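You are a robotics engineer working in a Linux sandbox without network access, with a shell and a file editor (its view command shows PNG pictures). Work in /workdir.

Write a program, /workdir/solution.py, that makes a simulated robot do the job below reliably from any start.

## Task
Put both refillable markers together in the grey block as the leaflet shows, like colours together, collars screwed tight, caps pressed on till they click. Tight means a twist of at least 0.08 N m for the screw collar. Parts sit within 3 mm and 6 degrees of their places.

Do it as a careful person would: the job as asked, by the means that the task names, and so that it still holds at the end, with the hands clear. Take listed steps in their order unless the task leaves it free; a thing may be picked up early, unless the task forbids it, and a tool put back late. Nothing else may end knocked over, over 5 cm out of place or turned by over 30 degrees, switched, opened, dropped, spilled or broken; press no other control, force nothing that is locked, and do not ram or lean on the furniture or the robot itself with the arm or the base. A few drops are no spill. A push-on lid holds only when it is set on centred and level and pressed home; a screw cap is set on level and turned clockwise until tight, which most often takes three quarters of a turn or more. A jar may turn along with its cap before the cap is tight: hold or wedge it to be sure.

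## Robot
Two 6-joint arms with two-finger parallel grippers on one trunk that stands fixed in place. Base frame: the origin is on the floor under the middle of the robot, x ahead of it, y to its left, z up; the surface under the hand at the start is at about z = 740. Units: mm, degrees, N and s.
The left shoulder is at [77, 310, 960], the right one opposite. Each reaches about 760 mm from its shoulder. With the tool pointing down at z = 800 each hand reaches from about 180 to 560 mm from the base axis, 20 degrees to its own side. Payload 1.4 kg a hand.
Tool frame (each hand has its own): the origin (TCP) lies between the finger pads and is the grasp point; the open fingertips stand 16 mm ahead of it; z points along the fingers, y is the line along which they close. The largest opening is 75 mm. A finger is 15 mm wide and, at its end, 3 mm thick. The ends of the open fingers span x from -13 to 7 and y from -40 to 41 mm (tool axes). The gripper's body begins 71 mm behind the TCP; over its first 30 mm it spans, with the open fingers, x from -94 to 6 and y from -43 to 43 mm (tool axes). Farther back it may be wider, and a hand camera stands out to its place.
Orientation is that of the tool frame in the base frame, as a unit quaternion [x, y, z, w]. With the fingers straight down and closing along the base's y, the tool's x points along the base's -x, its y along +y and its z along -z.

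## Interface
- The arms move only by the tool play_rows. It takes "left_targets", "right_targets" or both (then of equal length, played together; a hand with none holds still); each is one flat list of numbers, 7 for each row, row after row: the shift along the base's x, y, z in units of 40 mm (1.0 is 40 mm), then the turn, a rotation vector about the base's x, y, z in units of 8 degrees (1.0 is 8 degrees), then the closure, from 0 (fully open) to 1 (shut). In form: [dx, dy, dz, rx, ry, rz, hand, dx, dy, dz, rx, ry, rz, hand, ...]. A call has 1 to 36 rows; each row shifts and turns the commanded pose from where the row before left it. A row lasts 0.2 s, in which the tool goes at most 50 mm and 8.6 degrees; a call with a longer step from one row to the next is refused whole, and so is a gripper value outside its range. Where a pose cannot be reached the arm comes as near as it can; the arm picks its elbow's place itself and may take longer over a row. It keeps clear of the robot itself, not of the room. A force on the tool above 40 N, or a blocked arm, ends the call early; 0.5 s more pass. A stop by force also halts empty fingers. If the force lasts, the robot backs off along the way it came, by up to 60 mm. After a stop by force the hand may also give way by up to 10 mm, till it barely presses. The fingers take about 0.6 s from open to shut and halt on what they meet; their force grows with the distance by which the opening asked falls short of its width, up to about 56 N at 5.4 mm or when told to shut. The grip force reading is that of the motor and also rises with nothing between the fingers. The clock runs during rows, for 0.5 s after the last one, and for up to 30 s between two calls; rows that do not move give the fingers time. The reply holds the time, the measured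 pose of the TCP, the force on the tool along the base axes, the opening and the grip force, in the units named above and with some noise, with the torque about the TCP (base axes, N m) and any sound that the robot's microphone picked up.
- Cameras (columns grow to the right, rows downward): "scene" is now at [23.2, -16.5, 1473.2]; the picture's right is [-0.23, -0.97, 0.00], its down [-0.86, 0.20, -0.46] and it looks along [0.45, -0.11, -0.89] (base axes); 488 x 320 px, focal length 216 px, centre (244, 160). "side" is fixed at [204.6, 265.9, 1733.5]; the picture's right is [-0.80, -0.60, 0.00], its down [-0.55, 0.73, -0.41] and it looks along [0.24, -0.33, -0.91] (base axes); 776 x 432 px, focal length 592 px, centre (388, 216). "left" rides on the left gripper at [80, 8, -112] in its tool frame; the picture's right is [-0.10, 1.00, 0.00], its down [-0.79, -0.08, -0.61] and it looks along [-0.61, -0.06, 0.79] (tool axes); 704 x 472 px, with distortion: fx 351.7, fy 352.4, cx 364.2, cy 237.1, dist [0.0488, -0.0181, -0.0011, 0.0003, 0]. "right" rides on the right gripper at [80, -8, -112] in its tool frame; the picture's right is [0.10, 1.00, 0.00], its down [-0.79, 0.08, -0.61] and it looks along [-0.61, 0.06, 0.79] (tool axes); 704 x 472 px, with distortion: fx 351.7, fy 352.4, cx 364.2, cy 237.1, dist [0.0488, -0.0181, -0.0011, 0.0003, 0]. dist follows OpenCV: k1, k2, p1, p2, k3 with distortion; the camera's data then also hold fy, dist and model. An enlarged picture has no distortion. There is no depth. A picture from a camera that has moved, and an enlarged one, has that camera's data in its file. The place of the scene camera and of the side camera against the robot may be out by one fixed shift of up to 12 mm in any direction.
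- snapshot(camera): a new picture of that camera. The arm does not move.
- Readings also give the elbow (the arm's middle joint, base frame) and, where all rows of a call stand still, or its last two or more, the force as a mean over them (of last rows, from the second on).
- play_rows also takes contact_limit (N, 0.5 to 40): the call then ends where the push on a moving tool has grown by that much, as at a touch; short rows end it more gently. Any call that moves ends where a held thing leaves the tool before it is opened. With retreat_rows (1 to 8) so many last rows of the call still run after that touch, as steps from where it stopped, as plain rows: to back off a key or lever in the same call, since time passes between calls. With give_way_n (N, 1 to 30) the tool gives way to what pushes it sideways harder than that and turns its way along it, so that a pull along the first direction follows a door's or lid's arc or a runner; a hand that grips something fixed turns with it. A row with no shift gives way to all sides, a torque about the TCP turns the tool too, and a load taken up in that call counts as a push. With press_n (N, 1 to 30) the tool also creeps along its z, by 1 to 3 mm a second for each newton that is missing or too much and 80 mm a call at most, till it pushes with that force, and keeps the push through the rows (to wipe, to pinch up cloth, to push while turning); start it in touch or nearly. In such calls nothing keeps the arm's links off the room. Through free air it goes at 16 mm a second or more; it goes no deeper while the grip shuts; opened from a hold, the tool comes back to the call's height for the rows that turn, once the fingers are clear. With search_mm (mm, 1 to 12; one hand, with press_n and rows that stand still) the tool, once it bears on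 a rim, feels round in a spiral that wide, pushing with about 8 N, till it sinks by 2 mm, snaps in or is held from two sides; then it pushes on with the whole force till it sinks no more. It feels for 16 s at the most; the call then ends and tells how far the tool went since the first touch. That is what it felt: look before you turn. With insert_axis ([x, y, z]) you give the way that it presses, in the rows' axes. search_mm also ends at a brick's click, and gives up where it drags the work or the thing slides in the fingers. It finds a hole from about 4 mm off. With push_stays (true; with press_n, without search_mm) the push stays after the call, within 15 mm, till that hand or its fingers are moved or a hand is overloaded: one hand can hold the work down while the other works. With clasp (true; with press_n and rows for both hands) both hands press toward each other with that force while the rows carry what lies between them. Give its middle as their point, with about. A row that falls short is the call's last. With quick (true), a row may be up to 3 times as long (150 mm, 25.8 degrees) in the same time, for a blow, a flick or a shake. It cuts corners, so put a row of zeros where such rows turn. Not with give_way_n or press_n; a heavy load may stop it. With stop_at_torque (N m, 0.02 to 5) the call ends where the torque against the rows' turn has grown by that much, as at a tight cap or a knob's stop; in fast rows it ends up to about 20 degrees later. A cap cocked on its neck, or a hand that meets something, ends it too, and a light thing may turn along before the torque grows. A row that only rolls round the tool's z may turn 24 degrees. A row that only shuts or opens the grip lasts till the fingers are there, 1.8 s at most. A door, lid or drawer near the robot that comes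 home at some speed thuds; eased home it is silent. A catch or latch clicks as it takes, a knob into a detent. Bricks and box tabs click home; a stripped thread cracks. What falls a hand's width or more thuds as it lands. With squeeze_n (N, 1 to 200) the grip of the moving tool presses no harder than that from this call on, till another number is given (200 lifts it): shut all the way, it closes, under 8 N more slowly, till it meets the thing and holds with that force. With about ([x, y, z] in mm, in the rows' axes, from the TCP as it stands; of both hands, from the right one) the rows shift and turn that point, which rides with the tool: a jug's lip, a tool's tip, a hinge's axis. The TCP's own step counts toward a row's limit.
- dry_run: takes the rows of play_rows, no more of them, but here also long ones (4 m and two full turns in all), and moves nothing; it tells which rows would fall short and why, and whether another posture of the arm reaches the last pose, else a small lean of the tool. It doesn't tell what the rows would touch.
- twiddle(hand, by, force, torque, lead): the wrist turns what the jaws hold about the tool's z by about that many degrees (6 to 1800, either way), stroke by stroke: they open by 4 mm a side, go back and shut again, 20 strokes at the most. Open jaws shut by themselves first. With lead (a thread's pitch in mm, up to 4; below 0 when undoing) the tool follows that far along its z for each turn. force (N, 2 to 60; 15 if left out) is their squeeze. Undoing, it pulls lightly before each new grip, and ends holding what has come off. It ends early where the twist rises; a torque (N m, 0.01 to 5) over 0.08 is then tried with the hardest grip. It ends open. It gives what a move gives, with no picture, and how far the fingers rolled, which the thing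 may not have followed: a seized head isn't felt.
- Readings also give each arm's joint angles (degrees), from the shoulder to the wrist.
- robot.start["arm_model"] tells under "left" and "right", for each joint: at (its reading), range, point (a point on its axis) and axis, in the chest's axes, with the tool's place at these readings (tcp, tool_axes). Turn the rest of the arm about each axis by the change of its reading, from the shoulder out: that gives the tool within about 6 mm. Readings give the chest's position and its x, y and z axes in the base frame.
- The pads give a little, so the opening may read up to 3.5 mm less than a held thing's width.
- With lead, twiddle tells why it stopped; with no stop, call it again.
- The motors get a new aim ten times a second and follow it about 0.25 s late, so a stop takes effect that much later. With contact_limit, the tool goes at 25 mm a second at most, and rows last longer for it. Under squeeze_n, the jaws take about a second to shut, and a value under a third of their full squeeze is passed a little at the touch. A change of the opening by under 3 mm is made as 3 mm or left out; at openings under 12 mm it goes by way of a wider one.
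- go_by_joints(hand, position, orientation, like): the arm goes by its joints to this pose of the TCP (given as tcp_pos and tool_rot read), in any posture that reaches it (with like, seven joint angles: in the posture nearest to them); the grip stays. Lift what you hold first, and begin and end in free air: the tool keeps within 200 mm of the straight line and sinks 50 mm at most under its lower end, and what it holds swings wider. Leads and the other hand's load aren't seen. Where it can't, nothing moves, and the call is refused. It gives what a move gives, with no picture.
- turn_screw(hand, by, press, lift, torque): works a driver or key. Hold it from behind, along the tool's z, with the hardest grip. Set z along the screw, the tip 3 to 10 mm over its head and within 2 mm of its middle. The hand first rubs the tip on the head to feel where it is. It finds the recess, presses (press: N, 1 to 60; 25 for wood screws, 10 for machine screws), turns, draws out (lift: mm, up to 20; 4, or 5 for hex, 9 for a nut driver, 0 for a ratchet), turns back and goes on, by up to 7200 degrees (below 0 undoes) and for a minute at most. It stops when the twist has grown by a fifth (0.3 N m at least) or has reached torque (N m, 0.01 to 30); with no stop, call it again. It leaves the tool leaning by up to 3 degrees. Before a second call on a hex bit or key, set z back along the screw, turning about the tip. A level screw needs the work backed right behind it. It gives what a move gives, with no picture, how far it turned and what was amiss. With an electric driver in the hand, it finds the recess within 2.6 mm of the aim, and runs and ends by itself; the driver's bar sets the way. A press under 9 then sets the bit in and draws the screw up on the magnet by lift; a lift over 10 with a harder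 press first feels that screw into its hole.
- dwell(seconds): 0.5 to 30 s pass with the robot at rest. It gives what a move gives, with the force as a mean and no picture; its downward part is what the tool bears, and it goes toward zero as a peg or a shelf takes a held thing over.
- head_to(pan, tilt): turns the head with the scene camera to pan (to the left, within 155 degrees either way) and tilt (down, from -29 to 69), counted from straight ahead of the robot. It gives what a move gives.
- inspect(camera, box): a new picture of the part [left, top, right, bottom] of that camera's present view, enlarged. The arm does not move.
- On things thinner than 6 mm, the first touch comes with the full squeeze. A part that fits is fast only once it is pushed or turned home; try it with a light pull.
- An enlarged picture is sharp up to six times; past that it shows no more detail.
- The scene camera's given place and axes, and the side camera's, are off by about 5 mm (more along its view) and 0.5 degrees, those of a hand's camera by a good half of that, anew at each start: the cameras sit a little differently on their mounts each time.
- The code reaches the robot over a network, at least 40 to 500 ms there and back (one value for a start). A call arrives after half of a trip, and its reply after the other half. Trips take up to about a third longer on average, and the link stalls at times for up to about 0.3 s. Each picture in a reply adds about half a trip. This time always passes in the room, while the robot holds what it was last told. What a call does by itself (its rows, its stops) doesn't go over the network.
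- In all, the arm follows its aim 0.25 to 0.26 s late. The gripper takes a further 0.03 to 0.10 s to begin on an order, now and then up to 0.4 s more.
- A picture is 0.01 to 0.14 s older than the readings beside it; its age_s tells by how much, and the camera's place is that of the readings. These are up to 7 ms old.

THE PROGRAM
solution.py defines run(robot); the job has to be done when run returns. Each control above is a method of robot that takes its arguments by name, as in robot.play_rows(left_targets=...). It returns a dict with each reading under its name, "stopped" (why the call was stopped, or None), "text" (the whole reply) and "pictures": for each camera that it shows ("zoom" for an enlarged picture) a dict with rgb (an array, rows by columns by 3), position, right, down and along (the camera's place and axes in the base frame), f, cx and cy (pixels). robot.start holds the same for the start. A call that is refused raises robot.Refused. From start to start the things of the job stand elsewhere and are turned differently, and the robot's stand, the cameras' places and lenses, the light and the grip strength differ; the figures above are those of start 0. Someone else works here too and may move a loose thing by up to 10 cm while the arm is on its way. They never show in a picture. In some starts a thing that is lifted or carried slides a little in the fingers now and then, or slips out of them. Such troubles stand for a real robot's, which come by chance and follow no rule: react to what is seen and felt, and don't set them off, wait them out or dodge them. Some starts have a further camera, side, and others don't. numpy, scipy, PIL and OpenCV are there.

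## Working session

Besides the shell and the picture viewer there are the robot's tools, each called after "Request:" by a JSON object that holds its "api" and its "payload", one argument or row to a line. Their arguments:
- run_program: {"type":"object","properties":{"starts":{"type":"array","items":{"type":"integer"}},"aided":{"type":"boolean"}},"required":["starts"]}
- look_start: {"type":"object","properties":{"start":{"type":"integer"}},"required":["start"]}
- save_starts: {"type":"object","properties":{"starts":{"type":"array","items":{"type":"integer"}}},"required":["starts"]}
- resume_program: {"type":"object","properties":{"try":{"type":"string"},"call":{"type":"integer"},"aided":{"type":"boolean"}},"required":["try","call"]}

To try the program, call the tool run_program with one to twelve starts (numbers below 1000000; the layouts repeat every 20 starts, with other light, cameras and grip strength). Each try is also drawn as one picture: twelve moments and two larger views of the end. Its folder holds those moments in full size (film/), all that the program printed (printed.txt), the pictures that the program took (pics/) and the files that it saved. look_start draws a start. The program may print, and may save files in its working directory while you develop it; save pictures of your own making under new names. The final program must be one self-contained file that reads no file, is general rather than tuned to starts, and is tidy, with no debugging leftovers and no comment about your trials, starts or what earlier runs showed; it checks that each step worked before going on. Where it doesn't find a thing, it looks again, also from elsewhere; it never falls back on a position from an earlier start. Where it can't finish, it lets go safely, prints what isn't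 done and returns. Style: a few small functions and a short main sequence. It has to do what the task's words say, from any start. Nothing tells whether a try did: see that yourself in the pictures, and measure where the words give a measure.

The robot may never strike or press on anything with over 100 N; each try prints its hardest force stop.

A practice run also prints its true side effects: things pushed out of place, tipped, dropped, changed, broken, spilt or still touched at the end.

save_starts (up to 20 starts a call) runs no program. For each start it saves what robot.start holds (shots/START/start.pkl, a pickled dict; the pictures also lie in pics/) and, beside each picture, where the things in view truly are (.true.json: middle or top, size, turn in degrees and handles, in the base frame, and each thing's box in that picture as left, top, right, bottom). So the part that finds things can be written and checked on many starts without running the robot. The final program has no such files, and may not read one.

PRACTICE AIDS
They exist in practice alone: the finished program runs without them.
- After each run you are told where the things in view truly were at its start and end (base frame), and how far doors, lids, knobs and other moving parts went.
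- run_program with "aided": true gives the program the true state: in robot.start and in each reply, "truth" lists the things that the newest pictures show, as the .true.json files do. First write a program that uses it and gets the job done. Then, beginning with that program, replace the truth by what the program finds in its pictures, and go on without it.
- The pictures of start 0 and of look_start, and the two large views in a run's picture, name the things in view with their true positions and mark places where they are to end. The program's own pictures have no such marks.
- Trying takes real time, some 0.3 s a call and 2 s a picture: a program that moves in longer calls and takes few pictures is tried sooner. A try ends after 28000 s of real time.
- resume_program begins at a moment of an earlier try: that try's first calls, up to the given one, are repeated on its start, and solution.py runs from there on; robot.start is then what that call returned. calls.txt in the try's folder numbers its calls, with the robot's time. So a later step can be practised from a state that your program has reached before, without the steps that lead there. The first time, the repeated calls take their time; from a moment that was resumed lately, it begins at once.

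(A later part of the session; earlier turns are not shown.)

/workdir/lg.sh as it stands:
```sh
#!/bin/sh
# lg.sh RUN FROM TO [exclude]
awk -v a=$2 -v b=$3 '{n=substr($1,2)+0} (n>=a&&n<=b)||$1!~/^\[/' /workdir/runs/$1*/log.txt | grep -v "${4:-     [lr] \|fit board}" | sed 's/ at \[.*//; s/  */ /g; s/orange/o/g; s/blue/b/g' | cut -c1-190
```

Request:
{"api": "run_program", "payload": {
  "starts": [101,116,122,124,126]
}}

```text
start 101: the program ran to its end; ended at 1196 s after 765 calls; force stops 0; side effects: none; picture: runs/028_start101/film.png
truly, at the start (base frame, mm): marker barrel middle [610.0, 135.0, 792.0], turned -90.0 degrees; mixing ball middle [470.0, 230.0, 760.0], turned -90.0 degrees; paint valve middle [470.0, 130.0, 765.0], turned -90.0 degrees; foam ring middle [535.0, 205.0, 755.0], turned -90.0 degrees; felt nib middle [470.0, 180.0, 767.0], turned -90.0 degrees; marker barrel middle [610.0, -135.0, 792.0], turned -90.0 degrees; mixing ball middle [470.0, -230.0, 760.0], turned -90.0 degrees; paint valve middle [470.0, -130.0, 765.0], turned -90.0 degrees; foam ring middle [535.0, -205.0, 755.0], turned -90.0 degrees; felt nib middle [470.0, -180.0, 767.0], turned -90.0 degrees; screw collar middle [537.0, 135.0, 771.0], turned -90.0 degrees; marker cap middle [610.0, 210.0, 782.0], turned -90.0 degrees; screw collar middle [537.0, -135.0, 771.0], turned -90.0 degrees; marker cap middle [610.0, -210.0, 782.0], turned -90.0 degrees; filling block middle [540.0, 0.0, 762.0], turned -90.0 degrees; marker ware board middle [540.0, 0.0, 749.0], turned -90.0 degrees
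truly, at the end (base frame, mm): marker barrel middle [541.0, 44.0, 801.0], turned -90.0 degrees; mixing ball middle [540.0, 43.0, 781.0], turned -95.0 degrees; paint valve middle [541.0, 44.0, 840.0], turned -93.0 degrees; foam ring middle [541.0, 43.0, 850.0], turned -93.0 degrees; felt nib middle [541.0, 44.0, 873.0], turned -95.0 degrees; marker barrel middle [541.0, -45.0, 801.0], turned -90.0 degrees; mixing ball middle [542.0, -44.0, 781.0], turned -76.0 degrees; paint valve middle [541.0, -45.0, 840.0], turned -91.0 degrees; foam ring middle [541.0, -46.0, 850.0], turned -66.0 degrees; felt nib middle [541.0, -45.0, 873.0], turned -83.0 degrees; screw collar middle [541.0, 44.0, 850.0], turned -99.0 degrees; marker cap middle [541.0, 44.0, 862.0], turned -112.0 degrees; screw collar middle [541.0, -45.0, 850.0], turned -81.0 degrees; marker cap middle [541.0, -45.0, 862.0], turned -69.0 degrees; filling block middle [541.0, 0.0, 762.0], turned -90.0 degrees; marker ware board middle [541.0, 0.0, 749.0], turned -90.0 degrees
[350]  orange collar caught 81.50
[366]  orange collar caught 81.50
Both markers are put together.

start 116: the program ran to its end; ended at 1114 s after 765 calls; force stops 0; side effects: none; picture: runs/028_start116/film.png
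truly, at the start (base frame, mm): marker barrel middle [610.0, 135.0, 792.0], turned -90.0 degrees; mixing ball middle [470.0, 230.0, 760.0], turned -90.0 degrees; paint valve middle [470.0, 130.0, 765.0], turned -90.0 degrees; foam ring middle [535.0, 205.0, 755.0], turned -90.0 degrees; felt nib middle [470.0, 180.0, 767.0], turned -90.0 degrees; marker barrel middle [610.0, -135.0, 792.0], turned -90.0 degrees; mixing ball middle [470.0, -230.0, 760.0], turned -90.0 degrees; paint valve middle [470.0, -130.0, 765.0], turned -90.0 degrees; foam ring middle [535.0, -205.0, 755.0], turned -90.0 degrees; felt nib middle [470.0, -180.0, 767.0], turned -90.0 degrees; screw collar middle [537.0, 135.0, 771.0], turned -90.0 degrees; marker cap middle [610.0, 210.0, 782.0], turned -90.0 degrees; screw collar middle [537.0, -135.0, 771.0], turned -90.0 degrees; marker cap middle [610.0, -210.0, 782.0], turned -90.0 degrees
truly, at the end (base frame, mm): marker barrel middle [541.0, 45.0, 801.0], turned -90.0 degrees; mixing ball middle [540.0, 43.0, 781.0], turned -100.0 degrees; paint valve middle [540.0, 45.0, 840.0], turned -87.0 degrees; foam ring middle [540.0, 45.0, 850.0], turned -104.0 degrees; felt nib middle [541.0, 45.0, 873.0], turned -109.0 degrees; marker barrel middle [541.0, -44.0, 801.0], turned -90.0 degrees; mixing ball middle [542.0, -45.0, 781.0], turned -74.0 degrees; paint valve middle [541.0, -44.0, 840.0], turned -90.0 degrees; foam ring middle [540.0, -44.0, 850.0], turned -76.0 degrees; felt nib middle [541.0, -44.0, 873.0], turned -72.0 degrees; screw collar middle [541.0, 45.0, 850.0], turned -98.0 degrees; marker cap middle [541.0, 45.0, 862.0], turned -113.0 degrees; screw collar middle [541.0, -44.0, 850.0], turned -81.0 degrees; marker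 cap middle [541.0, -44.0, 862.0], turned -67.0 degrees; filling block middle [540.0, 0.0, 762.0], turned -90.0 degrees; marker ware board middle [540.0, 0.0, 749.0], turned -90.0 degrees
Trouble: the blue ring was not caught properly
Both markers are put together.

start 122: the program ran to its end; ended at 1079 s after 748 calls; force stops 0; side effects: none; picture: runs/028_start122/film.png
truly, at the start (base frame, mm): marker barrel middle [610.0, 135.0, 792.0], turned -90.0 degrees; mixing ball middle [470.0, 230.0, 760.0], turned -90.0 degrees; paint valve middle [470.0, 130.0, 765.0], turned -90.0 degrees; foam ring middle [535.0, 205.0, 755.0], turned -90.0 degrees; felt nib middle [470.0, 180.0, 767.0], turned -90.0 degrees; marker barrel middle [610.0, -135.0, 792.0], turned -90.0 degrees; mixing ball middle [470.0, -230.0, 760.0], turned -90.0 degrees; paint valve middle [470.0, -130.0, 765.0], turned -90.0 degrees; foam ring middle [535.0, -205.0, 755.0], turned -90.0 degrees; felt nib middle [470.0, -180.0, 767.0], turned -90.0 degrees; screw collar middle [537.0, 135.0, 771.0], turned -90.0 degrees; marker cap middle [610.0, 210.0, 782.0], turned -90.0 degrees; screw collar middle [537.0, -135.0, 771.0], turned -90.0 degrees; marker cap middle [610.0, -210.0, 782.0], turned -90.0 degrees
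truly, at the end (base frame, mm): marker barrel middle [540.0, 45.0, 801.0], turned -90.0 degrees; mixing ball middle [540.0, 44.0, 781.0], turned -110.0 degrees; paint valve middle [540.0, 45.0, 840.0], turned -99.0 degrees; foam ring middle [540.0, 44.0, 850.0], turned -104.0 degrees; felt nib middle [540.0, 45.0, 873.0], turned -102.0 degrees; marker barrel middle [541.0, -45.0, 801.0], turned -90.0 degrees; paint valve middle [542.0, -44.0, 840.0], turned -85.0 degrees; foam ring middle [542.0, -44.0, 850.0], turned -70.0 degrees; felt nib middle [541.0, -44.0, 873.0], turned -79.0 degrees; screw collar middle [540.0, 45.0, 850.0], turned -99.0 degrees; marker cap middle [540.0, 45.0, 862.0], turned -110.0 degrees; screw collar middle [541.0, -45.0, 850.0], turned -81.0 degrees; marker cap middle [541.0, -45.0, 862.0], turned -71.0 degrees; filling block middle [540.0, 0.0, 762.0], turned -90.0 degrees; marker ware board middle [540.0, 0.0, 749.0], turned -90.0 degrees
Both markers are put together.

start 124: the program ran to its end; ended at 1462 s after 771 calls; force stops 0; side effects: none; picture: runs/028_start124/film.png
truly, at the start (base frame, mm): marker barrel middle [610.0, 135.0, 792.0], turned -90.0 degrees; mixing ball middle [470.0, 230.0, 760.0], turned -90.0 degrees; paint valve middle [470.0, 130.0, 765.0], turned -90.0 degrees; foam ring middle [535.0, 205.0, 755.0], turned -90.0 degrees; felt nib middle [470.0, 180.0, 767.0], turned -90.0 degrees; marker barrel middle [610.0, -135.0, 792.0], turned -90.0 degrees; mixing ball middle [470.0, -230.0, 760.0], turned -90.0 degrees; paint valve middle [470.0, -130.0, 765.0], turned -90.0 degrees; foam ring middle [535.0, -205.0, 755.0], turned -90.0 degrees; felt nib middle [470.0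, -180.0, 767.0], turned -90.0 degrees; screw collar middle [537.0, 135.0, 771.0], turned -90.0 degrees; marker cap middle [610.0, 210.0, 782.0], turned -90.0 degrees; screw collar middle [537.0, -135.0, 771.0], turned -90.0 degrees; marker cap middle [610.0, -210.0, 782.0], turned -90.0 degrees; filling block middle [540.0, 0.0, 762.0], turned -90.0 degrees; marker ware board middle [540.0, 0.0, 749.0], turned -90.0 degrees
truly, at the end (base frame, mm): marker barrel middle [541.0, 44.0, 801.0], turned -90.0 degrees; mixing ball middle [542.0, 42.0, 781.0], turned -113.0 degrees; paint valve middle [541.0, 44.0, 840.0], turned -88.0 degrees; foam ring middle [542.0, 44.0, 850.0], turned -97.0 degrees; felt nib middle [542.0, 44.0, 873.0], turned -99.0 degrees; marker barrel middle [541.0, -45.0, 801.0], turned -91.0 degrees; mixing ball middle [540.0, -45.0, 781.0], turned -71.0 degrees; paint valve middle [540.0, -45.0, 840.0], turned -111.0 degrees; foam ring middle [540.0, -44.0, 850.0], turned -85.0 degrees; felt nib middle [541.0, -45.0, 873.0], turned -75.0 degrees; screw collar middle [541.0, 44.0, 850.0], turned -98.0 degrees; marker cap middle [541.0, 44.0, 862.0], turned -110.0 degrees; screw collar middle [541.0, -45.0, 850.0], turned -82.0 degrees; marker cap middle [541.0, -45.0, 862.0], turned -71.0 degrees; filling block middle [541.0, 0.0, 762.0], turned -90.0 degrees; marker ware board middle [540.0, 0.0, 749.0], turned -90.0 degrees
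Both markers are put together.

start 126: the program ran to its end; ended at 1124 s after 762 calls; force stops 0; side effects: none; picture: runs/028_start126/film.png
truly, at the start (base frame, mm): marker barrel middle [610.0, 135.0, 792.0], turned -90.0 degrees; mixing ball middle [470.0, 230.0, 760.0], turned -90.0 degrees; paint valve middle [470.0, 130.0, 765.0], turned -90.0 degrees; foam ring middle [535.0, 205.0, 755.0], turned -90.0 degrees; felt nib middle [470.0, 180.0, 767.0], turned -90.0 degrees; marker barrel middle [610.0, -135.0, 792.0], turned -90.0 degrees; mixing ball middle [470.0, -230.0, 760.0], turned -90.0 degrees; paint valve middle [470.0, -130.0, 765.0], turned -90.0 degrees; foam ring middle [535.0, -205.0, 755.0], turned -90.0 degrees; felt nib middle [470.0, -180.0, 767.0], turned -90.0 degrees; screw collar middle [537.0, 135.0, 771.0], turned -90.0 degrees; marker cap middle [610.0, 210.0, 782.0], turned -90.0 degrees; screw collar middle [537.0, -135.0, 771.0], turned -90.0 degrees; marker cap middle [610.0, -210.0, 782.0], turned -90.0 degrees
truly, at the end (base frame, mm): marker barrel middle [541.0, 45.0, 801.0], turned -90.0 degrees; mixing ball middle [542.0, 45.0, 781.0], turned -107.0 degrees; paint valve middle [541.0, 44.0, 840.0], turned -95.0 degrees; foam ring middle [541.0, 44.0, 850.0], turned -111.0 degrees; felt nib middle [541.0, 44.0, 873.0], turned -123.0 degrees; marker barrel middle [540.0, -45.0, 801.0], turned -90.0 degrees; mixing ball middle [542.0, -47.0, 781.0], turned -72.0 degrees; paint valve middle [540.0, -45.0, 840.0], turned -82.0 degrees; foam ring middle [540.0, -46.0, 850.0], turned -77.0 degrees; felt nib middle [540.0, -45.0, 873.0], turned -80.0 degrees; screw collar middle [541.0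, 45.0, 850.0], turned -98.0 degrees; marker cap middle [541.0, 45.0, 862.0], turned -111.0 degrees; screw collar middle [540.0, -45.0, 850.0], turned -81.0 degrees; marker cap middle [540.0, -45.0, 862.0], turned -70.0 degrees; filling block middle [541.0, 0.0, 762.0], turned -90.0 degrees; marker ware board middle [540.0, 0.0, 749.0], turned -90.0 degrees
[475]  blue collar caught 78.00
Both markers are put together.
```

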